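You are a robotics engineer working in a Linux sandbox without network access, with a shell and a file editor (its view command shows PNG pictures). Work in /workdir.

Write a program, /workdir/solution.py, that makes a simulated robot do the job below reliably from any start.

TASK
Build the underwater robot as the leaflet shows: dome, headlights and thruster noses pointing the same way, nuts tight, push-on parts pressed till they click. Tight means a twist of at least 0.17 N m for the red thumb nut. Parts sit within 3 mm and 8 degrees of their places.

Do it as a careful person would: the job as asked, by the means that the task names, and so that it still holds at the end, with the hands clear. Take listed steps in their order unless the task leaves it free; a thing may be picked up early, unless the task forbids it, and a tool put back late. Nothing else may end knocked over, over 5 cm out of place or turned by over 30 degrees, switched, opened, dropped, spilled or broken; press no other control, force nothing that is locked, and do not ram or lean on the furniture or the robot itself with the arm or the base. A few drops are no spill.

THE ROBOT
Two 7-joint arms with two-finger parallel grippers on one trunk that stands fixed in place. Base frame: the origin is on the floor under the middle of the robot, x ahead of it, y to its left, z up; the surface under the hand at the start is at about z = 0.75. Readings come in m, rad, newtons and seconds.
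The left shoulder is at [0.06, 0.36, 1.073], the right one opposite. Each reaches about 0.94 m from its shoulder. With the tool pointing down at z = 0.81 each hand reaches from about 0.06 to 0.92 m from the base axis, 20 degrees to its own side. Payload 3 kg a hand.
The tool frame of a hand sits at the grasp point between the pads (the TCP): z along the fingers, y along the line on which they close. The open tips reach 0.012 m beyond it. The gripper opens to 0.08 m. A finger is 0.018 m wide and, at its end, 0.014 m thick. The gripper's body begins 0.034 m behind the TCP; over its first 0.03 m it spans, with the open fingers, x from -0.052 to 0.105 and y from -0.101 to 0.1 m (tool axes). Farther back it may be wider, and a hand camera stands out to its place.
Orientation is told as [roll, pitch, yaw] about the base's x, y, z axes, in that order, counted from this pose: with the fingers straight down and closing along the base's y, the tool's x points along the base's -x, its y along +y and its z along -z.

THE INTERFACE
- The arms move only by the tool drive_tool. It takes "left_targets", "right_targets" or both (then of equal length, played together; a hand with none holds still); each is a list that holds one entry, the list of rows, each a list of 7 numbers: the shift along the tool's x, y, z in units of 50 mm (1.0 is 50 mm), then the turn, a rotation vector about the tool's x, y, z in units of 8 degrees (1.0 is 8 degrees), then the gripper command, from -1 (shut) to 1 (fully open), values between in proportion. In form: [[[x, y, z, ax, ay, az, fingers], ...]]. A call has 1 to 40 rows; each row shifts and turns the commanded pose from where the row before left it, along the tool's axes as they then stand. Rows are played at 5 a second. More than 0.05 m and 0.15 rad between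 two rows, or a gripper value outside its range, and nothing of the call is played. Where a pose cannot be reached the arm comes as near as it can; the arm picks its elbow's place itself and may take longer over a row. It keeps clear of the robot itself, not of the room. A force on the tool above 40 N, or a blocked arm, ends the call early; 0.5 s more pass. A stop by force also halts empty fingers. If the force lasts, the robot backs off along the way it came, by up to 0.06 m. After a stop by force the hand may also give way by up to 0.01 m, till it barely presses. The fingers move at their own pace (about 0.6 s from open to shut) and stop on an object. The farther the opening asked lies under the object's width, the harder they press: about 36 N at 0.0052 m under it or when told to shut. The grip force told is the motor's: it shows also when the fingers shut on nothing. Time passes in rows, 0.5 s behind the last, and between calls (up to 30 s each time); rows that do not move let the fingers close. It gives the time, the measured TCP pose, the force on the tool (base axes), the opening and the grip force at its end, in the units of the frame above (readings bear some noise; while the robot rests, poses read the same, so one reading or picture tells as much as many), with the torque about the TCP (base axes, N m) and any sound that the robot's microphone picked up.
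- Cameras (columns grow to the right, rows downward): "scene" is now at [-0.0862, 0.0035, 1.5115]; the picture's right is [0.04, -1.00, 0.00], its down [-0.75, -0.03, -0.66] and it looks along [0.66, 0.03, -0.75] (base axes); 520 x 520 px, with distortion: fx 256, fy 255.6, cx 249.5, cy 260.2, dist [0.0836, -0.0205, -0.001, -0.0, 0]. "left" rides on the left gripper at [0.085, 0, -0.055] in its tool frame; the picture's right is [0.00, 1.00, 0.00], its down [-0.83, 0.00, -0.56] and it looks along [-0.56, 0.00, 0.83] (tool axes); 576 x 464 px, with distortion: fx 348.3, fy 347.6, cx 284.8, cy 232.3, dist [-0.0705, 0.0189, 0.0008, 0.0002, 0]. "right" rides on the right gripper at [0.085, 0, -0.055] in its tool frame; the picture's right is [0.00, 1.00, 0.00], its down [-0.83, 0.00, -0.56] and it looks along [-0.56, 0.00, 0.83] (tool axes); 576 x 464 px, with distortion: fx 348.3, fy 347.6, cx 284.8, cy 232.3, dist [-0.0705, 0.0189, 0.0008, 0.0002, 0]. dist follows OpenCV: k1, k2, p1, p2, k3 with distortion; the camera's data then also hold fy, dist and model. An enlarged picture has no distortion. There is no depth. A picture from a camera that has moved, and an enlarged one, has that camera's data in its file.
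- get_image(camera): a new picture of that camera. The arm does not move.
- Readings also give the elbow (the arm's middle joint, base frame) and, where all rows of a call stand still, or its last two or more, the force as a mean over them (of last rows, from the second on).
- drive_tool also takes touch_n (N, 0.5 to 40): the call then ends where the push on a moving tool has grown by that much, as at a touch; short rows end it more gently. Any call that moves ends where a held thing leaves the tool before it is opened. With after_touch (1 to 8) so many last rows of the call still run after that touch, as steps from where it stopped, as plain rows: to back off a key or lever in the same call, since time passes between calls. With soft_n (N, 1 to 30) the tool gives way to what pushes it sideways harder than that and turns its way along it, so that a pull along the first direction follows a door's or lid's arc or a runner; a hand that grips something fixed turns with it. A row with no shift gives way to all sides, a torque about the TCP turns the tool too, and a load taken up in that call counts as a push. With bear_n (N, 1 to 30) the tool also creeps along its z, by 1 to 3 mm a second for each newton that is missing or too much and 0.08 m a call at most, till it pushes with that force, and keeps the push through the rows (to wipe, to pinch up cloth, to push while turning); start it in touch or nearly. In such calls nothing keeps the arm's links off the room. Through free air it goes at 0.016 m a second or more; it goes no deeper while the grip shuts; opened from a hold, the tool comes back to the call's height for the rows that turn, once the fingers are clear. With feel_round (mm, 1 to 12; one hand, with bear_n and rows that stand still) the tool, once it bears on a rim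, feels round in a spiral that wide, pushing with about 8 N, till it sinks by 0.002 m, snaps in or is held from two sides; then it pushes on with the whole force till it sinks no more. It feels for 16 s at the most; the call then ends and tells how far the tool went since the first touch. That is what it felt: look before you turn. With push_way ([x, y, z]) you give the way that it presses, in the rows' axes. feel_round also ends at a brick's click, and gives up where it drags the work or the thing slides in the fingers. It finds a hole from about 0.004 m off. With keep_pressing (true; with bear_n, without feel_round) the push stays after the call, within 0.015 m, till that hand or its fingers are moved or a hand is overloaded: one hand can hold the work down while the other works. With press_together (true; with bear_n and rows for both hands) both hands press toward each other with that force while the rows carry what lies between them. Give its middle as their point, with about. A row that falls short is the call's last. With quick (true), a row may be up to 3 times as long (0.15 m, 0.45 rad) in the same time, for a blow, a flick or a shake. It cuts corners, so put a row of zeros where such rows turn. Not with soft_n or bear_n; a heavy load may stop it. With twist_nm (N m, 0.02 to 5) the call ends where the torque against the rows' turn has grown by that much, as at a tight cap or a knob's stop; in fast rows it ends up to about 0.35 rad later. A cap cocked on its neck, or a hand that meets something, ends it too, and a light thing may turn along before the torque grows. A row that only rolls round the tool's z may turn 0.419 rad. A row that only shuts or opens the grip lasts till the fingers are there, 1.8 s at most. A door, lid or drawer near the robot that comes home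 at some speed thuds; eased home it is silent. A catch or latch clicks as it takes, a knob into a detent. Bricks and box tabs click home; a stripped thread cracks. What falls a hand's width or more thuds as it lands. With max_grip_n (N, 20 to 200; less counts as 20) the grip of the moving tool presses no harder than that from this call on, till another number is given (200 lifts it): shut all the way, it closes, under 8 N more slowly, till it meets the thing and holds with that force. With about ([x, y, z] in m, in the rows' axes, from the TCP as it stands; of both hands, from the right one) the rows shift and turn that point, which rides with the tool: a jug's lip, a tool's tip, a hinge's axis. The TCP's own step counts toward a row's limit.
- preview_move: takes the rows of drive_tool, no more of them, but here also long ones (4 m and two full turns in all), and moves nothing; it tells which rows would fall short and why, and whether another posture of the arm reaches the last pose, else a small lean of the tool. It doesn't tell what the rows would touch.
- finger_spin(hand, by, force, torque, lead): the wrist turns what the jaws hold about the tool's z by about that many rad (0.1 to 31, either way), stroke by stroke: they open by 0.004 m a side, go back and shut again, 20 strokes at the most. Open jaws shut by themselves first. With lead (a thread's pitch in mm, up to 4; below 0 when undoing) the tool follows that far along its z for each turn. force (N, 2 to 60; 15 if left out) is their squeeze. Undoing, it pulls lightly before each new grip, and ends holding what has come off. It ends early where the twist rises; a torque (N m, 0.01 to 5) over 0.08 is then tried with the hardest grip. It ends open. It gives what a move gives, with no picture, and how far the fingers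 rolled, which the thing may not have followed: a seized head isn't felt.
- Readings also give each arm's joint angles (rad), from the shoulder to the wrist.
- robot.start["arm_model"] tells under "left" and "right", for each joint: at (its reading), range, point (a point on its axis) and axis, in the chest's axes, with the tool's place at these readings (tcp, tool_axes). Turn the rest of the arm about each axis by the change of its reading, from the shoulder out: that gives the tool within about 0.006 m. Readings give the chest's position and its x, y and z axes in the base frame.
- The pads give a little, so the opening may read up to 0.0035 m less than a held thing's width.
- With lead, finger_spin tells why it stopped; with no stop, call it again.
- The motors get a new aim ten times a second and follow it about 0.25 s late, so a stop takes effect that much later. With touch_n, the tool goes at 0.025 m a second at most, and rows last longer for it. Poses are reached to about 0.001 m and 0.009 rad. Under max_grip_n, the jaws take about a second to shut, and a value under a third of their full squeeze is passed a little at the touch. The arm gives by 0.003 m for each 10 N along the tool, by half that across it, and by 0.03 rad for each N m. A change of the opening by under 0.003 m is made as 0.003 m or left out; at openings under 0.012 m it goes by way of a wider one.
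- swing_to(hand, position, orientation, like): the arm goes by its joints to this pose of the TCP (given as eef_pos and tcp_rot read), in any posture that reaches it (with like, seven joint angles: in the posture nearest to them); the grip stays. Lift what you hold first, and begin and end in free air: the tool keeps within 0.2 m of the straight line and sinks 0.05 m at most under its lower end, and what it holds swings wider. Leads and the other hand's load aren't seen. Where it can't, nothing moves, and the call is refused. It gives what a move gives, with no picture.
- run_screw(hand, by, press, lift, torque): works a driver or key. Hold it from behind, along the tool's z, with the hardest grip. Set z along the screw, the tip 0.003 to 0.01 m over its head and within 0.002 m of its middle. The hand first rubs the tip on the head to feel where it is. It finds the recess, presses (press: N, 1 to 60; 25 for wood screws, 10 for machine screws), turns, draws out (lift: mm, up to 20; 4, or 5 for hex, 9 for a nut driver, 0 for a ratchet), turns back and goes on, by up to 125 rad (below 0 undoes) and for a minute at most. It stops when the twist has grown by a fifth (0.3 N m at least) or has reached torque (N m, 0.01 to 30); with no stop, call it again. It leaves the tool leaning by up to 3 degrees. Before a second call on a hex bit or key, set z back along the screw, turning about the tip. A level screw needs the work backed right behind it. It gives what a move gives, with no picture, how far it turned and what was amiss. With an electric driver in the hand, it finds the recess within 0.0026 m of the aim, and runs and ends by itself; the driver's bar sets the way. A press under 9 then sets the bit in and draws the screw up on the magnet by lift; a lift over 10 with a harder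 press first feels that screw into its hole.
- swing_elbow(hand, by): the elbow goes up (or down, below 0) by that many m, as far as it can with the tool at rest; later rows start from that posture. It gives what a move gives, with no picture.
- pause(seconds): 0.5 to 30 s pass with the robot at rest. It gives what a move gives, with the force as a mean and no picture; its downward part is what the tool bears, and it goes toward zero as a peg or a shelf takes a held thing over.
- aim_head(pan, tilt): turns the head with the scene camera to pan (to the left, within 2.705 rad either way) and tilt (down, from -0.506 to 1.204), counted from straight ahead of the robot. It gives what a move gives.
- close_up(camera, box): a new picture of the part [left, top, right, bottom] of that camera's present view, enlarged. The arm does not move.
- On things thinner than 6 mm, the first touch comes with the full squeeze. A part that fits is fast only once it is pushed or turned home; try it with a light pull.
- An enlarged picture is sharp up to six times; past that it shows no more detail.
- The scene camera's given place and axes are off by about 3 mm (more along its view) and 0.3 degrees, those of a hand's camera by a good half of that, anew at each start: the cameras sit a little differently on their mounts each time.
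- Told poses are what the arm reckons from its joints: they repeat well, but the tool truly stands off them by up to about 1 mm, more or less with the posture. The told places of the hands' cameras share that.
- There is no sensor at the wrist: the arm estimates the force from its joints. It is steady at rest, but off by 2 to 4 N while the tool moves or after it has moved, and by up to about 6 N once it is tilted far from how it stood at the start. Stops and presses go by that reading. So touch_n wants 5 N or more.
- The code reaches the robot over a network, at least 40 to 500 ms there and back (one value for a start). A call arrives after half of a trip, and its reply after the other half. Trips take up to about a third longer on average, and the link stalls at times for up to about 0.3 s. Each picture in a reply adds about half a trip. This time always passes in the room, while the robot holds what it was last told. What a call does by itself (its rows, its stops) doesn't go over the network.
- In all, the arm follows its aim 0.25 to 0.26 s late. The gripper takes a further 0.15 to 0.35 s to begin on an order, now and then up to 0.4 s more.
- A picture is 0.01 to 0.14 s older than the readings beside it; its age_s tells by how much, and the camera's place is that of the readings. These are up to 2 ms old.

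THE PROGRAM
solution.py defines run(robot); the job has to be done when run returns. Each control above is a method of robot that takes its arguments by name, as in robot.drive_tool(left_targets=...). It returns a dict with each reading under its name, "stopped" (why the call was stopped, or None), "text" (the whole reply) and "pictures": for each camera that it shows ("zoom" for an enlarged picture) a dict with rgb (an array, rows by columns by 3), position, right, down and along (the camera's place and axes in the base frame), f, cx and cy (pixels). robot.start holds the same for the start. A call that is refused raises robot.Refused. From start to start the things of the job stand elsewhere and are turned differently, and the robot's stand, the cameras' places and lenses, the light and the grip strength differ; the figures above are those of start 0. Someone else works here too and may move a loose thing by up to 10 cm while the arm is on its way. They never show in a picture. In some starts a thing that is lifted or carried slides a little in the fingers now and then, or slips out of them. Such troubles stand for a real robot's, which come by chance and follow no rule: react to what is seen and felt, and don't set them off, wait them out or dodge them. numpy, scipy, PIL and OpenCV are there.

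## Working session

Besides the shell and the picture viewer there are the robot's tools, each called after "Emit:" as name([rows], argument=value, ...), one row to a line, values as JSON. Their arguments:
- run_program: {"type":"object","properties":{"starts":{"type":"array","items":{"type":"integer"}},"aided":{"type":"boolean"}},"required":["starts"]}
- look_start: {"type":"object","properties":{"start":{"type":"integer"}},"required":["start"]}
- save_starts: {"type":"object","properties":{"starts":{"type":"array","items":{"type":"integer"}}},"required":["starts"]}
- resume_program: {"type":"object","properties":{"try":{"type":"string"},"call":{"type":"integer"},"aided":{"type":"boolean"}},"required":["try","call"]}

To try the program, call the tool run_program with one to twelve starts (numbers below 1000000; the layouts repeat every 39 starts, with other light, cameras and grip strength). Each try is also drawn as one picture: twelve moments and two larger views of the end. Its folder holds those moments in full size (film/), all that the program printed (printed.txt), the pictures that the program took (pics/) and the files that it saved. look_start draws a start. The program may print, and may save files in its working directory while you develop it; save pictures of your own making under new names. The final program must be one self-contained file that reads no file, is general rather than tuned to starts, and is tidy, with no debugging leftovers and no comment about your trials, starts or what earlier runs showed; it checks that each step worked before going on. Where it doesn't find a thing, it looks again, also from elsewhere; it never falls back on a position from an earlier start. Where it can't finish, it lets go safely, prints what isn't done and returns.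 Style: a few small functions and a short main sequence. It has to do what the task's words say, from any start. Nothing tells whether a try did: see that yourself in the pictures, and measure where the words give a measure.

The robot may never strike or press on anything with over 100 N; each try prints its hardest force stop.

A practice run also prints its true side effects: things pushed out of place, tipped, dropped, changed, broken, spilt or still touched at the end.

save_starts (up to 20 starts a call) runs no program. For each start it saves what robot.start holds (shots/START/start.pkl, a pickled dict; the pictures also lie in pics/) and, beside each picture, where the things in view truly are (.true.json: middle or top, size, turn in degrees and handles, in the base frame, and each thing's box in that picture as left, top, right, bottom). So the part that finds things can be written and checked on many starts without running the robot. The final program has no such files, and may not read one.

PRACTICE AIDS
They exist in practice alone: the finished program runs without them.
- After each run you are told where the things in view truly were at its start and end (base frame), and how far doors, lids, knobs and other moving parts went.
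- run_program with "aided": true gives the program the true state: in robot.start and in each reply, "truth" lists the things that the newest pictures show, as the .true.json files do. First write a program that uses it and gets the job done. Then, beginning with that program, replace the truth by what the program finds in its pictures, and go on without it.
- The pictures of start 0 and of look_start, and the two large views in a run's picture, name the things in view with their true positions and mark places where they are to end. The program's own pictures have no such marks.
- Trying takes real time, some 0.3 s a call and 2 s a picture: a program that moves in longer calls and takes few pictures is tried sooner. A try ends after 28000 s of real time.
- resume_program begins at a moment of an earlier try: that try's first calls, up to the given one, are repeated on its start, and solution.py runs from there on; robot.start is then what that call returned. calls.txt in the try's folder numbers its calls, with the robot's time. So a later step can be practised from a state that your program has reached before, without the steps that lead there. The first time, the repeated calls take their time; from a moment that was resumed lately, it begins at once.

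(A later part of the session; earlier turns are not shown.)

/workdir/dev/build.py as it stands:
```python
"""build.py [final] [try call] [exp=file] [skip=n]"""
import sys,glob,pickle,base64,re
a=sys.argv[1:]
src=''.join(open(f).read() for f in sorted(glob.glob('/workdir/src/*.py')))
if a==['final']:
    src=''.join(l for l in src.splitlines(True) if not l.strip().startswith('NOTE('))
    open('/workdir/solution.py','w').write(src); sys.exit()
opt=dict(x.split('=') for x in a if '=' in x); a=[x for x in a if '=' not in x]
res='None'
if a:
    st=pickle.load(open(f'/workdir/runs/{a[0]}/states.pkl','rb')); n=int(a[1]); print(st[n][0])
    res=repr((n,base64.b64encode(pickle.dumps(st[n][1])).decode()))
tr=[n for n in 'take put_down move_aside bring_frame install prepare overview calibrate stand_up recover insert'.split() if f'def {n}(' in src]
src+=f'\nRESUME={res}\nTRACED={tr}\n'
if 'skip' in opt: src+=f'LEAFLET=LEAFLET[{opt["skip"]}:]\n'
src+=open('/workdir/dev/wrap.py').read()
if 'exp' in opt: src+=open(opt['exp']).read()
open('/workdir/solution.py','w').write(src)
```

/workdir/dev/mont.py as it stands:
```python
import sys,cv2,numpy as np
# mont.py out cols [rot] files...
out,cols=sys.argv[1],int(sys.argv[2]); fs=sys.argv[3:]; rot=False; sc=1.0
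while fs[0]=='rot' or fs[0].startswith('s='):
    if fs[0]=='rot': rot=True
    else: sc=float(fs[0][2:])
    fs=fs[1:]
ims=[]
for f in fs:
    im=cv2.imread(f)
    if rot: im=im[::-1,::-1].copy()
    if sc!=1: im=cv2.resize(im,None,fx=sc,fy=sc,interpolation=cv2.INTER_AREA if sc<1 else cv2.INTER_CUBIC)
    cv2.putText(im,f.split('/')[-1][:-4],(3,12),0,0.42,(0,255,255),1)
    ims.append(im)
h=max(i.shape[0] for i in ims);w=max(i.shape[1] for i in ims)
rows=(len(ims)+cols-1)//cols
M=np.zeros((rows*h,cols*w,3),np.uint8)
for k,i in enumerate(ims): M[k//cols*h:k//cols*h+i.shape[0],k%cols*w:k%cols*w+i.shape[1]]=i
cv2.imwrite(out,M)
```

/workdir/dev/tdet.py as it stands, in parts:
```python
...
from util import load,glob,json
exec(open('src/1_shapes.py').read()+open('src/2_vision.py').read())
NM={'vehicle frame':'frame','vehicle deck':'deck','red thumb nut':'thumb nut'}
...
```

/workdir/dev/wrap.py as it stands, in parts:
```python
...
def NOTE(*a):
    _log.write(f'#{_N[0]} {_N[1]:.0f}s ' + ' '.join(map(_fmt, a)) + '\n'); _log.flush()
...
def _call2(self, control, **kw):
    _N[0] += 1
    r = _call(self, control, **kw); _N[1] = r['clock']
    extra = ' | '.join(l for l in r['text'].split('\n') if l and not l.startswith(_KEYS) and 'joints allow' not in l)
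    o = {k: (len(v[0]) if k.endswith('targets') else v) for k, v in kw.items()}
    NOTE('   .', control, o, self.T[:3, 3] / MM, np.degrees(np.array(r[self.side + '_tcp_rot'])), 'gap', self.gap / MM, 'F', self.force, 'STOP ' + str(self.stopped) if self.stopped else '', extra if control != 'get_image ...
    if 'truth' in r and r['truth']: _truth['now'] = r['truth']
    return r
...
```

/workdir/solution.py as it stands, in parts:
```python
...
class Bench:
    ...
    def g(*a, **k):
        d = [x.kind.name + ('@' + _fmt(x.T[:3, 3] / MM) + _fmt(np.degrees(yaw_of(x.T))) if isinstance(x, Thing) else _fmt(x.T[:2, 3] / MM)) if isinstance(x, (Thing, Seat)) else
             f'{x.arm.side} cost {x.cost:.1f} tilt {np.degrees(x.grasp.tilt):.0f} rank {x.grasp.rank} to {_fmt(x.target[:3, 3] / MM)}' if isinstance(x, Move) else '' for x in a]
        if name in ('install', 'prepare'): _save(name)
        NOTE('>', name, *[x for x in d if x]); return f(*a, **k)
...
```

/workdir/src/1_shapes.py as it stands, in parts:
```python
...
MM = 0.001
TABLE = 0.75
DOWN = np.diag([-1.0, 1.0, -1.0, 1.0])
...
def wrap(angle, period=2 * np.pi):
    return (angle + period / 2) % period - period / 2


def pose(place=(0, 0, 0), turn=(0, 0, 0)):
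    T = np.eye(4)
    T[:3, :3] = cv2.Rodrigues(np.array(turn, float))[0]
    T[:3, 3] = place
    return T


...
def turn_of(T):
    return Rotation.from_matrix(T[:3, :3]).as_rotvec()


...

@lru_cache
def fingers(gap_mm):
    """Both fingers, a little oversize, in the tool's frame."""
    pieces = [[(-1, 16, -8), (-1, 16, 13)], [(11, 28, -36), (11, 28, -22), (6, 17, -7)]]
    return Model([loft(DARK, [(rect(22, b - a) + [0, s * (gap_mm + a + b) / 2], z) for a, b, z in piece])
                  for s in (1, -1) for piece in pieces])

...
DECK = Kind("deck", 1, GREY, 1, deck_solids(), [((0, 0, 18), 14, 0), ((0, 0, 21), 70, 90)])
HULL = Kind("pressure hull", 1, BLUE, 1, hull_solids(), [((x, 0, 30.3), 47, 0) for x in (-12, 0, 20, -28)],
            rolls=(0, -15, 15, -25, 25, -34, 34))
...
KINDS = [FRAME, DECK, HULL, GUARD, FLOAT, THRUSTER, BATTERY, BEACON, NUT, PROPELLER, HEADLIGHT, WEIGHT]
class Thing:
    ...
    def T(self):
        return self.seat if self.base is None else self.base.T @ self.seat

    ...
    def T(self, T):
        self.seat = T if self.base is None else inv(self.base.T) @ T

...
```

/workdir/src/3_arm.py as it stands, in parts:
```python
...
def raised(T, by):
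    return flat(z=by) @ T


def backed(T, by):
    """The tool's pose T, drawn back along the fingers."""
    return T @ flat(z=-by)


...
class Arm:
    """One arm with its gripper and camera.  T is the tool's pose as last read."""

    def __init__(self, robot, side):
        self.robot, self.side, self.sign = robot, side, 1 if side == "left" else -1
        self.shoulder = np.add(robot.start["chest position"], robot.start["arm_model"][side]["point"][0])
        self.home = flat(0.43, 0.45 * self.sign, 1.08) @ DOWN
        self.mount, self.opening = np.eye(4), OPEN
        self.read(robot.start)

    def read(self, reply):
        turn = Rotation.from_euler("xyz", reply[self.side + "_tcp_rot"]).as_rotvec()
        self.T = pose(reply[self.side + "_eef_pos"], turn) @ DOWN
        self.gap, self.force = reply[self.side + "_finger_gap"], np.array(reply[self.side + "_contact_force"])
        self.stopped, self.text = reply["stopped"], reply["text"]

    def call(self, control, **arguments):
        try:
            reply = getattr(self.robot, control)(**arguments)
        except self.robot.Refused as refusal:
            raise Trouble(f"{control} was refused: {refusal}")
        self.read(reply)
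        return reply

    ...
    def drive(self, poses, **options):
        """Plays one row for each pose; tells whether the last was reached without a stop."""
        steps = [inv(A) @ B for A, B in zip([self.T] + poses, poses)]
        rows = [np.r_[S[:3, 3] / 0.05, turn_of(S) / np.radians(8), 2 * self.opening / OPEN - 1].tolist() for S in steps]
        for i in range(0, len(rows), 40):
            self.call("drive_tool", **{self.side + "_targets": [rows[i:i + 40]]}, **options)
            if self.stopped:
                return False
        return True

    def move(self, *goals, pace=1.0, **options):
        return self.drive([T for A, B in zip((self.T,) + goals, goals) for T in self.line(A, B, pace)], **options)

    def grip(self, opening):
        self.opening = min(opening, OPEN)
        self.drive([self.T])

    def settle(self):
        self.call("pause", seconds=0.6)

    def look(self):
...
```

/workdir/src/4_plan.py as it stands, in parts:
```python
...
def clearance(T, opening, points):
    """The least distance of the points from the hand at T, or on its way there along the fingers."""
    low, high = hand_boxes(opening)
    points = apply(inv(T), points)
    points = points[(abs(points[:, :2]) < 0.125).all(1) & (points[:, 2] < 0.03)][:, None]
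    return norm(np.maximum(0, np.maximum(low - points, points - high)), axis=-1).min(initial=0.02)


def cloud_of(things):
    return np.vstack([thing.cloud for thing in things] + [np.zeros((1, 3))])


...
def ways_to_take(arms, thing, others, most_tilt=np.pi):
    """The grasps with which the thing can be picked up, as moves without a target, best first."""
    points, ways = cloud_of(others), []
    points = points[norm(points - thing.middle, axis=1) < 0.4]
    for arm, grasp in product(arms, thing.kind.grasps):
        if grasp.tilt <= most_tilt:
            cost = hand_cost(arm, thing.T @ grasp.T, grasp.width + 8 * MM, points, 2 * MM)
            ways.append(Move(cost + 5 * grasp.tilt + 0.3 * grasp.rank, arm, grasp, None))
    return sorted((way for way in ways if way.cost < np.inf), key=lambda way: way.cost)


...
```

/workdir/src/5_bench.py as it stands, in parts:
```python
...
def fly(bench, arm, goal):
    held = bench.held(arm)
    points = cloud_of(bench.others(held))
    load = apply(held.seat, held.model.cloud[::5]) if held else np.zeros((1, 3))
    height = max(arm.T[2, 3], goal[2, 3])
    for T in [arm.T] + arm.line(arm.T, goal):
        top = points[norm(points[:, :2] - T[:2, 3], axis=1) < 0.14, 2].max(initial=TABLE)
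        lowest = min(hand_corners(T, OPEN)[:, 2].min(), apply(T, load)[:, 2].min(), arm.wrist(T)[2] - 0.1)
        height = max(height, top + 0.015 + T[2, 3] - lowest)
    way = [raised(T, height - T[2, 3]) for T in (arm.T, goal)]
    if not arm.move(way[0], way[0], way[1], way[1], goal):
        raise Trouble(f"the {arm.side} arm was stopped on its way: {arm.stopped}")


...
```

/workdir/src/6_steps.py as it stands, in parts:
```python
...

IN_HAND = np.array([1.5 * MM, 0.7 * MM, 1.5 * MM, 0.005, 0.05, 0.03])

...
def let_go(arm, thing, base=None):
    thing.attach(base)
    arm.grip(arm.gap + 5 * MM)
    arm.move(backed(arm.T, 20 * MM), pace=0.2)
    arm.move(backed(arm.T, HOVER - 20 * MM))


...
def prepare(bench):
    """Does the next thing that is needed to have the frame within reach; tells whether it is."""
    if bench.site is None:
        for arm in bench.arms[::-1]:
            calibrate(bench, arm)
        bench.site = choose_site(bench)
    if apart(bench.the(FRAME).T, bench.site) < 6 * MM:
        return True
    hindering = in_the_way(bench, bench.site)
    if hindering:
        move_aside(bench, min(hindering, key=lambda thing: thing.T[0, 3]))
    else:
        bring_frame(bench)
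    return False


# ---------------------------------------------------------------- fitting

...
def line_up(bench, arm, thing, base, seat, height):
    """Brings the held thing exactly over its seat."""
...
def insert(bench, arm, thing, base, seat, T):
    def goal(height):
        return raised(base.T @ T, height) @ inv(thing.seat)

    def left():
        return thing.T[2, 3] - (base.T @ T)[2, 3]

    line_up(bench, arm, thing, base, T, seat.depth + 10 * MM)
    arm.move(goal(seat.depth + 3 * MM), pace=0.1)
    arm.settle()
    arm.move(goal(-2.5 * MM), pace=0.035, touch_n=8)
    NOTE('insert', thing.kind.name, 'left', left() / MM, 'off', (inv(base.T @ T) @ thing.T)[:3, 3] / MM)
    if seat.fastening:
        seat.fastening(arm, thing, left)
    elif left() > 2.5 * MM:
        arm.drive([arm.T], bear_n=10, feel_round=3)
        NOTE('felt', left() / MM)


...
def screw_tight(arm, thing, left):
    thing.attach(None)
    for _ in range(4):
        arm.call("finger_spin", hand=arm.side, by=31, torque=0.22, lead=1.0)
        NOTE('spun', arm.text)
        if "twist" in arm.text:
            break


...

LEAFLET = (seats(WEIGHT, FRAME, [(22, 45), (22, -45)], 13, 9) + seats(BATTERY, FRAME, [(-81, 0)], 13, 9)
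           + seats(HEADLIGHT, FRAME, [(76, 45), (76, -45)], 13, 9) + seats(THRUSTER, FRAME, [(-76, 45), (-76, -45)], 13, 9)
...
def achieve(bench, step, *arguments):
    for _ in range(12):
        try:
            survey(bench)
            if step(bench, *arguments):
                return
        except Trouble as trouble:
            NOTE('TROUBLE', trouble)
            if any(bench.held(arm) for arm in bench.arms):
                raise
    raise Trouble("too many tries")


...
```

```bash
cd /workdir; python3 - <<'E'
s=open('src/3_arm.py').read()
s=s.replace('''"""One arm with its gripper and camera.  T is the tool's pose as last read."""''','''"""One arm with its gripper and camera.  T is the tool's pose as last read, aim as last commanded."""''')
s=s.replace('''        self.T = pose(reply[self.side + "_eef_pos"], turn) @ DOWN
''','''        self.T = self.aim = pose(reply[self.side + "_eef_pos"], turn) @ DOWN
''')
s=s.replace("zip([self.T] + poses, poses)]","zip([self.aim] + poses, poses)]")
s=s.replace('''                return False
        return True
''','''                return False
        self.aim = self.T if "bear_n" in options else poses[-1]
        return True
''')
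s=s.replace("zip((self.T,) + goals, goals)","zip((self.aim,) + goals, goals)").replace("self.drive([self.T])","self.drive([self.aim])")
s=s.replace('''        self.call("pause", seconds=0.6)
''','''        """Lets the arm come to rest, and learns half of how far it stays from its aim."""
        aim = self.aim
        self.call("pause", seconds=0.6)
        miss = inv(aim) @ self.T
        self.aim = aim @ pose(miss[:3, 3] / 2, turn_of(miss) / 2)
''')
open('src/3_arm.py','w').write(s)
s=open('src/6_steps.py').read()
s=s.replace("arm.drive([arm.T]","arm.drive([arm.aim]").replace("backed(arm.T,","backed(arm.aim,").replace("], 13, 9)","], 14, 9)")
open('src/6_steps.py','w').write(s)
s=open('dev/wrap.py').read()
s=s.replace("not l.startswith(_KEYS) and","not l.startswith(_KEYS + ('stopped',)) and").replace("'STOP ' + str(self.stopped) if","'STOP ' + str(self.stopped).split(';')[0][11:] if")
open('dev/wrap.py','w').write(s)
E
cat > /tmp/e1.py <<'E'
def insert(bench, arm, thing, base, seat, T):
    goal=lambda h: raised(base.T @ T, h) @ inv(thing.seat)
    left=lambda: thing.T[2, 3] - (base.T @ T)[2, 3]
    line_up(bench, arm, thing, base, T, seat.depth + 10 * MM)
    arm.move(goal(seat.depth + 3 * MM), pace=0.1)
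    for h in np.arange(seat.depth+1*MM,-0.014,-0.0012):
        arm.drive([goal(h)]*2)
        ex=[l for l in arm.text.split('\n') if l and not l.startswith(_KEYS) and 'joints allow' not in l]
        NOTE('P',h/MM,'off',(inv(base.T @ T) @ thing.T)[:3, 3] / MM,'F',arm.force,ex)
        if arm.force[2]>(30 if left()>1*MM else 18): break
    arm.move(goal(left()))
LEAFLET=LEAFLET[2:]
def prepare(b): return True
E
python3 dev/build.py 011_start2 131 exp=/tmp/e1.py
```

```text
install
```

Emit:
resume_program(try="011_start2", call=131)

```text
start 2: the program ran to its end; ended at 1065 s after 402 calls; force stops 0; side effects: none; picture: runs/013_start2/film.png
truly, at the start (base frame, m): vehicle frame middle [0.752, 0.096, 0.794], turned -91.0 degrees; pressure hull middle [0.889, -0.068, 0.779], turned -69.0 degrees; vehicle deck middle [0.838, 0.392, 0.767], turned -107.0 degrees; ballast weight middle [0.719, -0.055, 0.764], turned -76.0 degrees; ballast weight middle [0.772, -0.17, 0.764], turned -96.0 degrees; battery pack middle [0.791, -0.326, 0.768], turned -106.0 degrees; thruster middle [0.775, -0.109, 0.774], turned -115.0 degrees; headlight middle [0.72, -0.174, 0.769], turned -70.0 degrees; red thumb nut middle [0.634, -0.089, 0.757], turned -97.0 degrees; propeller middle [0.665, -0.221, 0.759], turned -83.0 degrees; propeller guard middle [0.609, 0.184, 0.764], turned -96.0 degrees; float middle [0.641, 0.256, 0.766], turned -92.0 degrees; float middle [0.669, 0.334, 0.766], turned -77.0 degrees; thruster middle [0.831, -0.194, 0.774], turned -97.0 degrees; headlight middle [0.587, -0.287, 0.769], turned -83.0 degrees; red thumb nut middle [0.659, -0.15, 0.757], turned -93.0 degrees
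truly, at the end (base frame, m): vehicle frame middle [0.651, 0.01, 0.794], turned -89.0 degrees; pressure hull middle [0.651, -0.017, 0.792], turned -89.0 degrees; vehicle deck middle [0.838, 0.392, 0.767], turned -107.0 degrees; ballast weight middle [0.696, -0.012, 0.778], turned -9.0 degrees; ballast weight middle [0.606, -0.013, 0.778], turned -167.0 degrees; battery pack middle [0.65, 0.091, 0.782], turned -89.0 degrees; thruster middle [0.605, 0.082, 0.789], turned -91.0 degrees; headlight middle [0.607, -0.068, 0.783], turned -90.0 degrees; red thumb nut middle [0.601, -0.171, 0.757], turned -98.0 degrees; propeller middle [0.665, -0.221, 0.759], turned -83.0 degrees; propeller guard middle [0.609, 0.184, 0.764], turned -96.0 degrees; float middle [0.641, 0.256, 0.766], turned -92.0 degrees; float middle [0.669, 0.334, 0.766], turned -77.0 degrees; thruster middle [0.695, 0.083, 0.789], turned -90.0 degrees; headlight middle [0.697, -0.067, 0.783], turned -89.0 degrees; red thumb nut middle [0.659, -0.15, 0.757], turned -93.0 degrees
Traceback (most recent call last):
  File "solution.py", line 1146, in run
    try: (EXPERIMENT if 'EXPERIMENT' in globals() else _run)(robot)
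         ~~~~~~~~~~~~~~~~~~~~~~~~~~~~~~~~~~~~~~~~~~~~~~~~~~~^^^^^^^
  File "solution.py", line 1064, in run
    achieve(bench, install, seat)
    ~~~~~~~^^^^^^^^^^^^^^^^^^^^^^
  File "solution.py", line 1057, in achieve
    raise Trouble("too many tries")
<run_path>.Trouble: too many tries
```

```bash
cd /workdir; grep -E ' P |verify|> (inst|move|take|put)|TROUBLE|fit ' runs/013_start2/log.txt | sed -E 's/^#([0-9]+) [0-9]+s /\1 /' | cut -c1-170 | head -170
```

```text
131 > install battery pack[-81.00 0.00]
131 > take battery pack@[789.34 -326.11 750.00]73.81 right cost 0.6 tilt 0 rank 1 to [650.36 89.66 764.34]
140    fit frame moved [-0.70 0.20 -0.81] [-0.00 0.00 -0.05] share 0.82
140    fit battery pack moved [-0.92 0.10 0.87] [-0.54 0.04 -0.41] share 0.91
143    fit frame moved [-0.02 0.02 -0.07] [0.00 -0.00 0.02] share 0.80
143    fit battery pack moved [-0.12 -0.05 -0.11] [-0.14 0.02 -0.09] share 0.92
145 P 10.00 off [0.47 0.10 10.22] F [0.50 0.60 -1.00] []
146 P 8.80 off [0.27 -0.10 9.41] F [-0.70 -3.30 4.80] []
147 P 7.60 off [-0.03 0.00 9.21] F [-0.30 -1.40 1.80] []
148 P 6.40 off [-0.12 0.10 7.61] F [-0.30 -1.10 2.70] []
149 P 5.20 off [-0.12 0.10 7.41] F [-0.50 -1.50 3.90] []
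150 P 4.00 off [-0.12 0.10 7.21] F [-1.40 -2.00 5.80] []
151 P 2.80 off [-0.12 0.10 6.91] F [-2.10 -2.60 7.50] []
152 P 1.60 off [-0.06 0.10 6.61] F [-2.70 -3.10 9.20] []
153 P 0.40 off [-0.21 -0.10 5.21] F [-2.90 -2.90 9.80] []
154 P -0.80 off [-0.11 -0.10 4.91] F [-3.50 -3.50 11.20] []
155 P -2.00 off [-0.11 -0.00 4.61] F [-4.20 -4.00 13.10] []
156 P -3.20 off [-0.11 -0.00 4.51] F [-4.40 -4.10 13.50] []
157 P -4.40 off [-0.03 0.03 1.11] F [-3.20 -3.40 10.30] ['heard: snap']
158 P -5.60 off [-0.03 -0.03 1.01] F [-4.60 -4.40 13.60] []
159 P -6.80 off [-0.03 -0.13 1.01] F [-5.50 -5.10 15.50] []
160 P -8.00 off [-0.03 -0.13 1.01] F [-6.30 -5.70 17.40] []
161 P -9.20 off [0.07 -0.13 1.01] F [-7.00 -6.40 19.10] []
162 P -10.40 off [0.07 -0.29 1.01] F [-7.80 -7.10 20.80] []
163 P -11.60 off [0.17 -0.30 1.01] F [-8.80 -7.60 22.60] []
164 P -12.80 off [0.17 -0.33 0.91] F [-7.70 -7.80 25.40] []
170    fit frame moved [-0.31 -0.44 0.66] [-0.00 0.00 -0.07] share 0.84
170    fit battery pack moved [0.21 0.47 1.37] [0.05 -0.29 0.22] share 0.86
170 verify battery pack [0.21 0.47 1.37] [0.05 -0.29 0.22] 0.86
170 > install headlight[76.00 45.00]
170 > take headlight@[585.27 -284.47 750.00]-81.06 right cost 0.7 tilt 0 rank 0 to [696.56 -65.94 764.76]
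179    fit frame moved [-0.16 0.95 -0.32] [0.00 -0.00 0.11] share 0.78
179    fit headlight moved [0.39 0.37 0.09] [0.04 -0.25 0.01] share 0.96
181 P 10.00 off [-0.21 -0.11 10.25] F [0.30 0.50 0.20] []
182 P 8.80 off [-0.12 -0.31 9.25] F [-0.20 0.20 0.00] []
183 P 7.60 off [-0.22 -0.21 8.25] F [-0.50 1.10 -0.40] []
184 P 6.40 off [0.24 -0.01 7.75] F [-0.80 0.80 1.00] []
185 P 5.20 off [0.37 -0.21 6.65] F [-0.50 1.50 1.60] []
186 P 4.00 off [0.17 -0.11 5.95] F [-0.60 1.40 2.50] []
187 P 2.80 off [0.23 -0.11 5.55] F [-1.80 0.60 5.20] []
188 P 1.60 off [0.43 -0.11 5.25] F [-2.40 0.30 7.00] []
189 P 0.40 off [0.43 -0.11 5.25] F [-2.80 0.30 7.60] []
190 P -0.80 off [0.43 -0.11 4.95] F [-3.60 -0.20 9.50] []
191 P -2.00 off [0.62 0.09 3.75] F [-3.60 -0.40 10.20] []
192 P -3.20 off [0.62 0.09 3.55] F [-3.80 -0.60 11.00] []
193 P -4.40 off [0.02 0.09 3.05] F [-5.00 -0.90 12.90] []
194 P -5.60 off [0.21 0.29 -0.35] F [-1.90 0.10 9.80] ['heard: snap']
195 P -6.80 off [0.25 0.26 -0.35] F [-0.40 0.20 11.40] []
196 P -8.00 off [0.14 0.26 -0.45] F [-1.10 0.00 13.50] []
197 P -9.20 off [0.14 0.26 -0.45] F [-2.00 -0.40 15.20] []
198 P -10.40 off [0.18 0.29 -0.45] F [-2.70 -1.00 17.00] []
199 P -11.60 off [0.08 0.55 -0.65] F [-4.20 -1.70 20.50] []
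205    fit frame moved [-0.21 -0.01 -0.05] [-0.00 0.00 -0.04] share 0.85
205    fit headlight moved [0.81 0.16 0.20] [-0.04 -0.14 -0.23] share 0.90
205 verify headlight [0.81 0.16 0.20] [-0.04 -0.14 -0.23] 0.90
205 > install headlight[76.00 -45.00]
205 > take headlight@[720.66 -173.65 750.00]-70.44 right cost 0.7 tilt 0 rank 0 to [607.60 -66.36 764.47]
214    fit frame moved [0.53 0.17 -0.39] [-0.00 0.00 -0.14] share 0.78
214    fit headlight moved [0.14 0.74 0.14] [0.03 -0.19 0.24] share 0.97
216 P 10.00 off [-0.31 -0.18 9.98] F [0.20 0.20 -0.80] []
217 P 8.80 off [-0.02 -0.08 8.78] F [0.50 -0.10 -0.80] []
218 P 7.60 off [-0.16 -0.11 8.06] F [1.50 0.00 -0.70] []
219 P 6.40 off [0.29 -0.02 7.36] F [1.30 -0.90 0.10] []
220 P 5.20 off [0.29 -0.01 6.46] F [1.00 -1.10 2.10] []
221 P 4.00 off [0.29 -0.01 6.06] F [0.50 -1.40 2.90] []
222 P 2.80 off [0.39 -0.22 5.86] F [-0.50 -1.80 5.40] []
223 P 1.60 off [0.38 -0.21 5.46] F [-0.90 -2.10 7.30] []
224 P 0.40 off [0.42 -0.22 5.36] F [0.80 -1.50 6.80] []
225 P -0.80 off [0.22 0.08 4.36] F [-0.20 -1.20 8.60] []
226 P -2.00 off [0.28 -0.01 3.86] F [-3.20 -1.90 10.90] []
227 P -3.20 off [0.22 -0.02 3.86] F [-1.70 -1.60 11.40] []
228 P -4.40 off [0.25 -0.02 3.46] F [-2.50 -2.10 13.50] []
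229 P -5.60 off [0.20 0.08 -0.04] F [-0.80 -0.80 9.60] ['heard: snap']
230 P -6.80 off [0.20 0.18 -0.04] F [-1.50 -2.00 11.40] []
231 P -8.00 off [0.10 0.18 -0.04] F [-2.40 -2.50 13.60] []
232 P -9.20 off [0.13 0.18 -0.04] F [-4.00 -3.40 18.00] []
233 P -10.40 off [0.00 0.28 -0.24] F [-4.70 -3.80 19.90] []
239    fit frame moved [-0.32 -0.12 0.39] [-0.00 0.00 -0.06] share 0.87
239    fit headlight moved [0.65 0.04 -0.17] [0.01 -0.12 -0.39] share 0.92
239 verify headlight [0.65 0.04 -0.17] [0.01 -0.12 -0.39] 0.92
239 > install thruster[-76.00 45.00]
239 > take thruster@[832.18 -190.67 750.00]-96.69 right cost 4.1 tilt 0 rank 0 to [696.46 86.11 763.72]
248    fit frame moved [-0.36 -1.25 0.50] [-0.00 0.00 -0.17] share 0.87
248    fit thruster moved [0.49 1.31 0.13] [1.27 -0.00 0.17] share 0.93
250 P 10.00 off [-0.15 0.26 9.69] F [0.30 0.60 -2.00] []
251 P 8.80 off [0.05 0.36 8.69] F [0.30 0.40 -1.10] []
252 P 7.60 off [-0.16 0.36 7.59] F [1.10 0.30 -1.40] []
253 P 6.40 off [-0.16 0.46 6.49] F [0.70 0.90 -1.00] []
254 P 5.20 off [-0.02 -0.49 5.79] F [2.00 1.30 -0.10] []
255 P 4.00 off [-0.32 0.21 5.49] F [2.70 1.10 1.10] []
256 P 2.80 off [-0.22 0.16 5.39] F [3.80 1.60 2.50] []
257 P 1.60 off [-0.22 0.46 5.09] F [3.80 1.30 3.40] []
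258 P 0.40 off [0.37 0.26 1.29] F [4.50 1.40 0.80] []
259 P -0.80 off [0.31 0.27 1.19] F [3.80 1.10 3.00] []
260 P -2.00 off [0.21 0.27 1.09] F [3.20 0.70 4.60] []
261 P -3.20 off [0.06 0.17 0.99] F [2.50 0.10 6.20] []
262 P -4.40 off [-0.14 0.17 0.99] F [2.00 -0.20 7.80] []
263 P -5.60 off [-0.54 0.57 0.99] F [1.40 -0.70 9.10] []
264 P -6.80 off [-0.63 0.77 0.90] F [0.80 -1.20 10.50] []
265 P -8.00 off [-0.74 0.97 0.89] F [0.50 -0.30 12.00] []
266 P -9.20 off [-0.74 1.07 0.69] F [0.90 -0.50 14.90] []
267 P -10.40 off [-0.14 0.77 -0.11] F [-2.60 -3.70 15.90] ['heard: snap']
268 P -11.60 off [-0.24 0.87 -0.11] F [-3.20 -3.80 17.90] []
269 P -12.80 off [-0.24 0.87 -0.11] F [-3.70 -4.10 19.50] []
275    fit frame moved [-0.33 -0.01 -0.33] [0.00 -0.00 0.10] share 0.92
275    fit thruster moved [-0.30 -0.02 -0.04] [-0.06 0.54 -0.34] share 0.97
275 verify thruster [-0.30 -0.02 -0.04] [-0.06 0.54 -0.34] 0.97
275 > install thruster[-76.00 -45.00]
275 > take thruster@[777.97 -106.07 750.00]-114.76 right cost 4.2 tilt 0 rank 0 to [605.28 86.31 763.96]
284    fit frame moved [0.90 0.89 0.01] [0.00 -0.00 0.31] share 0.76
284    fit thruster moved [1.12 0.61 0.82] [1.04 0.01 1.16] share 0.92
286 P 10.00 off [-0.06 0.46 9.23] F [0.00 -0.30 -1.10] []
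287 P 8.80 off [-0.26 0.36 8.03] F [-0.40 -0.30 -0.10] []
288 P 7.60 off [-0.07 0.16 7.13] F [0.40 0.50 0.00] []
289 P 6.40 off [-0.38 0.16 6.03] F [0.00 1.60 -0.40] []
290 P 5.20 off [-0.18 0.16 4.93] F [0.50 1.10 -1.20] []
291 P 4.00 off [-0.18 0.26 3.83] F [0.30 0.40 -0.40] []
292 P 2.80 off [-0.19 0.26 2.73] F [0.90 0.20 -0.20] []
293 P 1.60 off [-0.29 0.47 2.33] F [0.30 0.20 1.20] []
294 P 0.40 off [-0.25 0.01 2.23] F [0.60 0.90 3.30] []
295 P -0.80 off [-0.44 0.32 2.03] F [-0.20 0.50 4.60] []
296 P -2.00 off [-0.49 0.37 1.94] F [0.50 0.20 6.30] []
297 P -3.20 off [-0.49 0.37 1.94] F [0.10 -0.20 8.00] []
298 P -4.40 off [-0.59 0.37 1.84] F [-0.50 -0.80 9.90] []
299 P -5.60 off [-0.59 0.37 1.74] F [-1.20 -1.40 11.70] []
300 P -6.80 off [-0.45 0.17 0.94] F [-4.60 -3.40 15.30] ['heard: snap']
301 P -8.00 off [-0.45 0.17 0.94] F [-7.40 -4.80 18.20] []
307    fit frame moved [-0.17 -0.51 0.23] [-0.00 0.00 -0.12] share 0.79
307    fit thruster moved [-0.16 -0.35 0.95] [0.27 0.29 -0.87] share 0.94
307 verify thruster [-0.16 -0.35 0.95] [0.27 0.29 -0.87] 0.94
307 > install pressure hull[12.05 0.00]
307 > move_aside pressure hull@[883.54 -54.68 750.00]-68.40
307 > take pressure hull@[883.54 -54.68 750.00]-68.40 right cost 3.2 tilt 34 rank 0 to [780.00 -260.00 750.00]
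313 > put_down pressure hull@[885.44 -55.17 750.00]-68.83 right cost 3.2 tilt 34 rank 0 to [780.00 -260.00 750.00]
316    fit pressure hull moved [0.30 0.31 1.37] [0.06 0.37 0.05] share 0.87
322 > install pressure hull[12.05 0.00]
322 > take pressure hull@[780.67 -259.71 750.00]-61.43 right cost 6.3 tilt 28 rank 3 to [651.13 -2.25 764.55]
331    fit frame moved [-0.00 -0.00 0.00] [0.00 0.00 -0.00] share 0.00
331    fit pressure hull moved [-0.00 0.00 0.00] [-0.00 -0.00 0.00] share 0.00
333 P 10.00 off [-0.27 0.11 10.20] F [0.20 1.50 -0.20] []
334 P 8.80 off [-0.48 0.31 9.20] F [0.60 1.80 -0.70] []
335 P 7.60 off [-0.68 0.62 7.10] F [1.20 1.30 -0.50] []
336 P 6.40 off [0.01 0.61 6.60] F [0.80 0.90 -0.80] []
337 P 5.20 off [-0.10 0.41 4.80] F [1.50 0.20 -1.00] []
338 P 4.00 off [-0.30 0.62 4.10] F [1.60 0.40 -0.50] []
339 P 2.80 off [-0.50 0.72 2.20] F [1.30 0.20 -0.40] []
340 P 1.60 off [-0.13 0.53 1.22] F [-0.10 0.30 -0.70] []
341 P 0.40 off [-0.13 0.68 0.42] F [-0.70 -0.60 -0.80] []
342 P -0.80 off [-0.21 0.57 -0.63] F [-1.20 0.30 2.10] []
343 P -2.00 off [-0.25 0.55 -0.65] F [-1.00 -0.10 4.60] []
344 P -3.20 off [-0.22 0.65 -0.70] F [-1.60 -0.50 7.00] []
345 P -4.40 off [-0.32 0.65 -0.70] F [-2.20 -0.70 9.10] []
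346 P -5.60 off [-0.32 0.82 -0.70] F [-3.80 -1.70 13.10] []
347 P -6.80 off [-0.24 0.97 -0.65] F [-1.30 -0.50 14.30] []
348 P -8.00 off [-0.24 0.97 -0.75] F [-1.70 1.20 16.10] []
349 P -9.20 off [-0.24 0.97 -0.75] F [-2.10 1.10 17.80] []
350 P -10.40 off [-0.24 0.97 -0.75] F [-3.40 0.40 22.10] []
356    fit frame moved [-0.12 0.55 -0.55] [-0.00 0.00 -0.06] share 0.87
356    fit pressure hull moved [0.80 -0.17 0.66] [-0.04 0.37 0.10] share 0.90
356 verify pressure hull [0.80 -0.17 0.66] [-0.04 0.37 0.10] 0.90
356 > install deck[0.00 0.00]
356 > take deck@[838.62 392.49 750.00]-106.69 left cost 0.5 tilt 0 rank 1 to [651.64 10.19 825.95]
364 TROUBLE the deck is not between the fingers
364 > install deck[0.00 0.00]
364 > take deck@[837.46 392.41 750.00]-106.66 left cost 0.5 tilt 0 rank 1 to [651.64 10.19 825.95]
371 TROUBLE the deck is not between the fingers
371 > install deck[0.00 0.00]
371 > take deck@[837.80 392.80 750.00]-106.66 left cost 0.5 tilt 0 rank 1 to [651.64 10.19 825.95]
374 TROUBLE a deck is not where it was
390 > install deck[0.00 0.00]
```

```bash
cd /workdir; awk -F'[# ]' '($2>=356 && $2<=402)' runs/013_start2/log.txt | sed 's/drive_tool//; s/_targets//' | cut -c1-200 | grep -v 'pause\|look' | head -48; ls runs/013_start2/pics/*.png | tail -22 | xargs -n1 basename | tr '\n' ' '
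```

```text
#356 550s    fit frame moved [-0.12 0.55 -0.55] [-0.00 0.00 -0.06] share 0.87
#356 550s    fit pressure hull moved [0.80 -0.17 0.66] [-0.04 0.37 0.10] share 0.90
#356 550s verify pressure hull [0.80 -0.17 0.66] [-0.04 0.37 0.10] 0.90
#356 550s > install deck[0.00 0.00]
#356 550s > take deck@[838.62 392.49 750.00]-106.69 left cost 0.5 tilt 0 rank 1 to [651.64 10.19 825.95]
#357 556s    .  {'right': 25} [430.60 -450.70 1080.10] [-0.06 -0.23 0.00] gap 51.70 F [-0.40 0.60 -1.00]  
#358 561s    .  {'left': 19} [833.40 392.40 1081.70] [0.11 -0.11 -16.50] gap 78.10 F [1.30 -0.70 -0.20]  left hand out of reach, approached as far as the arm can: row 12 (row 12: the arm is stretched;
#360 562s    seen deck [837.46 392.41 750.00] moved [-1.16 -0.07 0.00] 0.04 score 0.96
#361 565s    .  {'left': 4} [834.90 393.60 939.10] [0.00 0.11 -16.50] gap 78.10 F [0.80 -1.50 0.40]  
#362 567s    .  {'left': 1, 'touch_n': 8} [834.50 393.50 903.60] [0.00 0.11 -16.50] gap 78.10 F [1.30 0.10 1.40]  
#363 568s    .  {'left': 1} [834.60 393.40 903.70] [0.00 0.11 -16.50] gap 0.00 F [1.40 0.10 1.20]  
#364 570s    .  {'left': 1} [834.60 393.40 903.70] [0.00 0.11 -16.50] gap 78.50 F [1.50 0.20 1.30]  
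#364 570s TROUBLE the deck is not between the fingers
#364 570s > install deck[0.00 0.00]
#364 570s > take deck@[837.46 392.41 750.00]-106.66 left cost 0.5 tilt 0 rank 1 to [651.64 10.19 825.95]
#365 573s    .  {'left': 8} [834.60 393.10 954.50] [0.00 0.11 -16.50] gap 78.50 F [0.20 0.70 -0.40]  
#367 574s    seen deck [837.80 392.80 750.00] moved [0.34 0.38 0.00] -0.01 score 0.96
#368 575s    .  {'left': 3} [836.40 392.80 875.70] [0.00 0.11 -16.50] gap 78.50 F [1.00 0.60 -0.30]  
#369 578s    .  {'left': 1, 'touch_n': 8} [836.20 393.30 840.40] [0.00 0.11 -16.50] gap 78.50 F [-0.10 -0.40 0.70]  
#370 579s    .  {'left': 1} [836.20 393.20 840.70] [0.00 0.11 -16.50] gap 0.00 F [-0.10 -0.40 0.70]  
#371 581s    .  {'left': 1} [836.20 393.20 840.70] [0.00 0.11 -16.50] gap 77.70 F [-0.10 -0.50 0.60]  
#371 581s TROUBLE the deck is not between the fingers
#371 581s > install deck[0.00 0.00]
#371 581s > take deck@[837.80 392.80 750.00]-106.66 left cost 0.5 tilt 0 rank 1 to [651.64 10.19 825.95]
#372 582s    .  {'left': 6} [836.50 393.20 891.20] [0.00 0.11 -16.50] gap 77.70 F [0.60 0.60 0.80]  
#374 584s    seen deck [838.00 392.81 750.00] moved [0.20 0.01 0.00] -0.01 score 0.41
#374 584s TROUBLE a deck is not where it was
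#374 584s > overview
#375 586s    .  {'left': 18} [834.40 393.40 1077.50] [-0.23 -0.11 -16.79] gap 77.70 F [0.40 -1.00 -0.40]  left hand out of reach, approached as far as the arm can: row 5 (row 5: the arm is stretched; 
#376 594s    .  {'right': 32} [700.50 -18.70 1077.30] [0.29 33.98 -179.79] gap 79.60 F [2.50 2.10 -1.30]  
#379 596s    .  {'left': 23} [834.20 392.40 1077.10] [-0.23 -0.11 -16.90] gap 77.70 F [0.70 1.40 0.50]  left hand out of reach, approached as far as the arm can: row 1 (row 1: the arm is stretched; sh
#380 599s    .  {'right': 9} [700.70 -239.80 1076.90] [0.17 34.26 -179.74] gap 79.60 F [2.10 1.60 -2.00]  
#383 607s    .  {'right': 32} [430.10 -450.50 1079.40] [0.17 0.00 -0.11] gap 79.60 F [1.70 0.90 -0.80]  
#384 608s    .  {'left': 39} [834.60 391.50 1077.00] [-0.23 0.00 -16.90] gap 77.70 F [0.80 -1.00 0.20]  left hand out of reach, approached as far as the arm can: row 1 (row 1: the arm is stretched; sh
#387 618s    .  {'left': 40} [726.20 348.00 1068.70] [17.02 13.58 -88.01] gap 77.70 F [0.60 0.70 0.40]  
#388 620s    .  {'left': 3} [725.80 342.70 1070.70] [15.13 16.62 -93.79] gap 77.70 F [1.00 1.80 -1.00]  
#390 621s > install deck[0.00 0.00]
#390 621s > take deck@[837.77 392.41 750.00]-106.69 left cost 0.5 tilt 0 rank 1 to [651.64 10.19 825.95]
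#391 633s    .  {'left': 29} [813.20 394.80 812.70] [-11.69 2.41 22.29] gap 77.70 F [-0.50 -0.70 -0.20]  
#393 634s    seen deck [838.39 392.23 750.00] moved [0.62 -0.18 0.00] 0.04 score 0.32
#393 634s TROUBLE a deck is not where it was
#393 634s > overview
#394 639s    .  {'left': 18} [420.60 343.20 1078.00] [-5.67 1.60 19.42] gap 77.70 F [1.80 1.00 -0.10]  
#395 646s    .  {'right': 32} [701.50 -20.10 1076.80] [-0.23 34.32 179.62] gap 79.60 F [2.50 1.50 -1.80]  
#398 651s    .  {'left': 11} [420.80 342.80 1078.60] [-5.61 1.72 19.42] gap 77.70 F [1.10 -1.70 1.30]  
#399 653s    .  {'right': 9} [701.10 -240.40 1076.90] [-0.17 33.92 179.91] gap 79.60 F [2.10 2.40 -1.30]  
#402 662s    .  {'right': 32} [430.30 -450.00 1080.00] [-0.23 0.17 -0.11] gap 79.60 F [2.40 0.60 -0.60]  
510_left.png 513_left.png 518_right.png 522_right.png 526_left.png 529_left.png 533_left.png 537_right.png 540_right.png 544_left.png 547_left.png 551_left.png 555_right.png 558_right.png 562_left.png 565_left.png 569_left.png 573_right.png 576_right.png 580_left.png 583_left.png 587_left.png 
```

```bash
cd /workdir; grep '^#358 ' runs/013_start2/log.txt | cut -c100-900; grep -E '^#(32[89]|33[01]) ' runs/013_start2/log.txt | cut -c1-200; cd runs/013_start2/pics; ls *.png | tr '\n' ' '
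```

```text
0 F [1.30 -0.70 -0.20]  left hand out of reach, approached as far as the arm can: row 12 (row 12: the arm is stretched; short by 0.005 m and 0.0 rad)
#328 519s    . drive_tool {'right_targets': 1} [767.70 -236.60 786.20] [0.11 -28.02 118.32] gap 46.60 F [-0.20 -0.50 1.80]  
#329 522s    . drive_tool {'right_targets': 14} [650.70 22.60 819.60] [0.29 -27.90 90.13] gap 46.60 F [1.10 1.70 -1.10]  
#330 524s    . pause {'seconds': 0.6} [650.50 22.50 819.40] [0.40 -27.90 90.13] gap 46.60 F [1.10 1.50 -1.90]  
#331 524s    look right
#331 524s    fit frame moved [-0.00 -0.00 0.00] [0.00 0.00 -0.00] share 0.00
#331 524s    fit pressure hull moved [-0.00 0.00 0.00] [-0.00 -0.00 0.00] share 0.00
159_right.png 163_right.png 169_right.png 172_right.png 201_right.png 205_right.png 211_right.png 239_right.png 242_right.png 248_right.png 274_right.png 278_right.png 284_right.png 312_right.png 315_right.png 322_right.png 346_right.png 349_right.png 356_right.png 362_right.png 365_right.png 371_right.png 397_right.png 402_left.png 409_left.png 416_left.png 421_right.png 425_right.png 429_left.png 434_left.png 437_left.png 441_right.png 446_right.png 450_left.png 453_left.png 457_left.png 461_right.png 464_right.png 468_left.png 472_left.png 475_left.png 479_right.png 482_right.png 487_left.png 490_left.png 493_left.png 498_right.png 502_right.png 506_left.png 510_left.png 513_left.png 518_right.png 522_right.png 526_left.png 529_left.png 533_left.png 537_right.png 540_right.png 544_left.png 547_left.png 551_left.png 555_right.png 558_right.png 562_left.png 565_left.png 569_left.png 573_right.png 576_right.png 580_left.png 583_left.png 587_left.png 
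```

```bash
cd /workdir/runs/013_start2/pics; python3 ../../../dev/mont.py ../../../pics/a.png 3 s=0.75 169_right.png 205_right.png 278_right.png 346_right.png 362_right.png 371_right.png
```

```text
(no output)
```

View /workdir/pics/a.png

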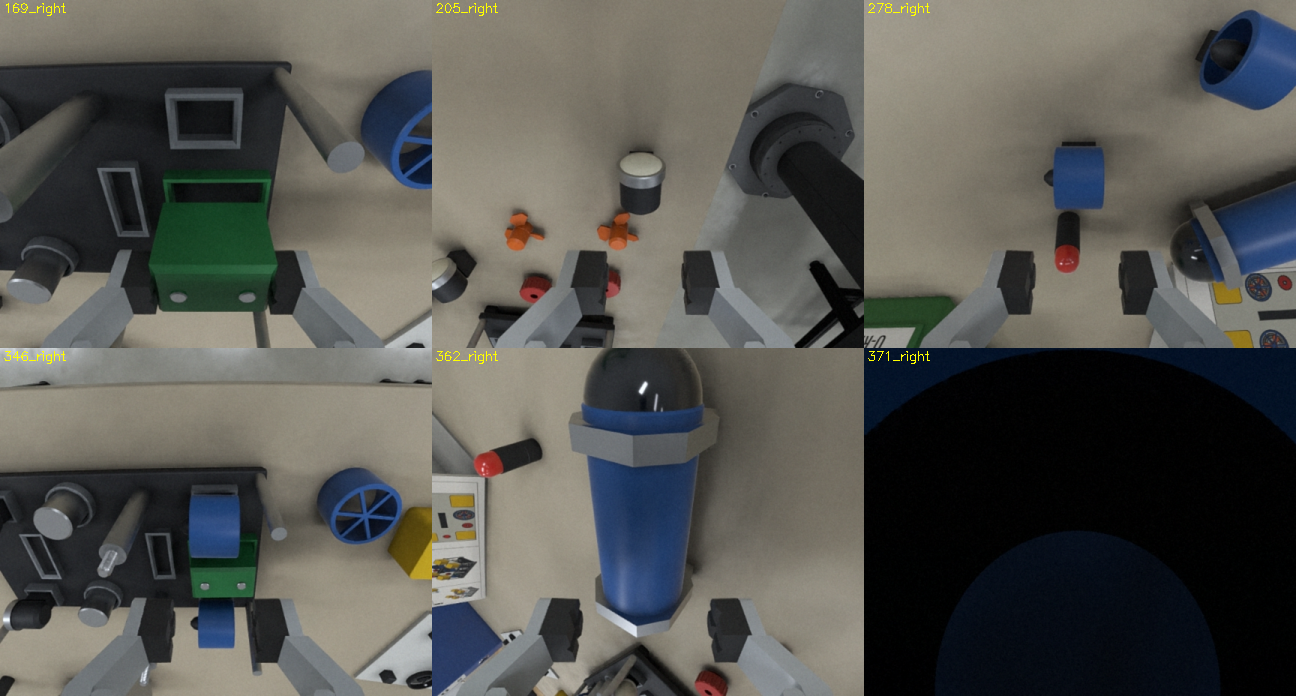

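```bash
cd /workdir; python3 - <<'E'
s=open('src/3_arm.py').read()
s=s.replace('''        self.stopped, self.text = reply["stopped"], reply["text"]
''','''        self.text = reply["text"]
        self.stopped = reply["stopped"] or ("out of reach" if "out of reach" in self.text else None)
''')
open('src/3_arm.py','w').write(s)
s=open('src/4_plan.py').read()
s=s.replace('''def cloud_of(things):''','''@lru_cache
def grasps_of(kind):
    return [grasp for grasp in kind.grasps if clearance(grasp.T, grasp.width + 8 * MM, kind.model.cloud) > 1.5 * MM]


def cloud_of(things):''')
s=s.replace("product(arms, thing.kind.grasps)","product(arms, grasps_of(thing.kind))")
open('src/4_plan.py','w').write(s)
s=open('src/1_shapes.py').read()
s=s.replace("for x in (-12, 0, 20, -28)]","for x in (-14, 0, 20, -28)]")
open('src/1_shapes.py','w').write(s)
s=open('src/5_bench.py').read()
s=s.replace("    height = max(arm.T[2, 3], goal[2, 3])\n","    height = TABLE\n")
s=s.replace("way = [raised(T, height - T[2, 3]) for T in (arm.T, goal)]","way = [raised(T, max(0, height - T[2, 3])) for T in (arm.aim, goal)]")
open('src/5_bench.py','w').write(s)
s=open('src/6_steps.py').read()
s=s.replace('''    arm.drive([arm.aim] * 10, bear_n=25)
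    NOTE('pressed', left() / MM, arm.text)
''','''    for force in (10, 15, 20, 25, 30):
        arm.drive([arm.aim] * 5, bear_n=force)
        NOTE('pressed', force, left() / MM, arm.force, 'heard' in arm.text)
        if 'heard' in arm.text:
            break
''').replace("NOTE('spun', arm.text)","NOTE('spun', arm.T[2, 3] / MM)").replace('if "twist" in arm.text:','if "twist" in arm.text or "tight" in arm.text:')
s=s.replace("[(-81, 0)], 14, 9)","[(-81, 0)], 14, 9, press_home)").replace("(76, -45)], 14, 9)","(76, -45)], 14, 9, press_home)").replace("(-76, -45)], 14, 9)","(-76, -45)], 14, 9, press_home)")
open('src/6_steps.py','w').write(s)
E
cat > /tmp/e1.py <<'E'
LEAFLET=LEAFLET[8:]
def prepare(b): return True
E
sed -i 's/for _ in range(12):/for _ in range(TRIES):/' src/6_steps.py; sed -i 's/^IN_HAND = /TRIES = 12\nIN_HAND = /' src/6_steps.py; echo "TRIES=3" >> /tmp/e1.py
python3 dev/build.py 013_start2 356 exp=/tmp/e1.py; cd /tmp; python3 -c "
exec(open('/workdir/solution.py').read())
for k in KINDS: print(k.name,len(k.grasps),len(grasps_of(k)),sum(g.tilt<.01 for g in grasps_of(k)))"; grep -n 'get_image' /workdir/runs/013_start2/calls.txt | sed -n '30,60p' | cut -d: -f2 | cut -d' ' -f1 | tr '\n' ' '; grep '   look' /workdir/runs/013_start2/log.txt | head -32 | cut -d' ' -f1 | tr '\n' ' '
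```

```text
install
frame 624 530 48
deck 52 50 4
pressure hull 728 374 8
propeller guard 312 312 24
float 52 52 4
thruster 52 46 4
battery pack 52 52 4
beacon 312 312 24
thumb nut 312 312 24
propeller 312 146 24
headlight 52 52 4
ballast weight 312 312 24
140 143 170 173 179 205 208 214 239 242 248 275 278 284 307 310 316 322 325 331 356 360 367 374 378 382 386 390 393 397 401 #134 #140 #143 #170 #173 #179 #205 #208 #214 #239 #242 #248 #275 #278 #284 #307 #310 #316 #322 #325 #331 #356 #360 #367 #374 #378 #382 #386 #390 #393 #397 #401 
```

Emit:
resume_program(try="013_start2", call=356)

```text
start 2: the program ran to its end; ended at 667 s after 38 calls; force stops 0; side effects: none; picture: runs/014_start2/film.png
truly, at the start (base frame, m): vehicle frame middle [0.752, 0.096, 0.794], turned -91.0 degrees; pressure hull middle [0.889, -0.068, 0.779], turned -69.0 degrees; vehicle deck middle [0.838, 0.392, 0.767], turned -107.0 degrees; ballast weight middle [0.719, -0.055, 0.764], turned -76.0 degrees; ballast weight middle [0.772, -0.17, 0.764], turned -96.0 degrees; battery pack middle [0.791, -0.326, 0.768], turned -106.0 degrees; thruster middle [0.775, -0.109, 0.774], turned -115.0 degrees; headlight middle [0.72, -0.174, 0.769], turned -70.0 degrees; red thumb nut middle [0.634, -0.089, 0.757], turned -97.0 degrees; propeller middle [0.665, -0.221, 0.759], turned -83.0 degrees; propeller guard middle [0.609, 0.184, 0.764], turned -96.0 degrees; float middle [0.641, 0.256, 0.766], turned -92.0 degrees; float middle [0.669, 0.334, 0.766], turned -77.0 degrees; thruster middle [0.831, -0.194, 0.774], turned -97.0 degrees; headlight middle [0.587, -0.287, 0.769], turned -83.0 degrees; red thumb nut middle [0.659, -0.15, 0.757], turned -93.0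 degrees
truly, at the end (base frame, m): vehicle frame middle [0.651, 0.01, 0.794], turned -89.0 degrees; pressure hull middle [0.652, -0.017, 0.792], turned -89.0 degrees; vehicle deck middle [0.838, 0.392, 0.767], turned -107.0 degrees; ballast weight middle [0.696, -0.012, 0.778], turned -9.0 degrees; ballast weight middle [0.606, -0.013, 0.778], turned -167.0 degrees; battery pack middle [0.65, 0.091, 0.782], turned -89.0 degrees; thruster middle [0.605, 0.082, 0.789], turned -91.0 degrees; headlight middle [0.607, -0.068, 0.783], turned -90.0 degrees; red thumb nut middle [0.601, -0.171, 0.757], turned -98.0 degrees; propeller middle [0.665, -0.221, 0.759], turned -83.0 degrees; propeller guard middle [0.609, 0.184, 0.764], turned -96.0 degrees; float middle [0.641, 0.256, 0.766], turned -92.0 degrees; float middle [0.669, 0.334, 0.766], turned -77.0 degrees; thruster middle [0.695, 0.083, 0.789], turned -90.0 degrees; headlight middle [0.697, -0.067, 0.783], turned -89.0 degrees; red thumb nut middle [0.659, -0.15, 0.757], turned -93.0 degrees
Traceback (most recent call last):
  File "solution.py", line 1156, in run
    try: (EXPERIMENT if 'EXPERIMENT' in globals() else _run)(robot)
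         ~~~~~~~~~~~~~~~~~~~~~~~~~~~~~~~~~~~~~~~~~~~~~~~~~~~^^^^^^^
  File "solution.py", line 1074, in run
    achieve(bench, install, seat)
    ~~~~~~~^^^^^^^^^^^^^^^^^^^^^^
  File "solution.py", line 1067, in achieve
    raise Trouble("too many tries")
<run_path>.Trouble: too many tries
```

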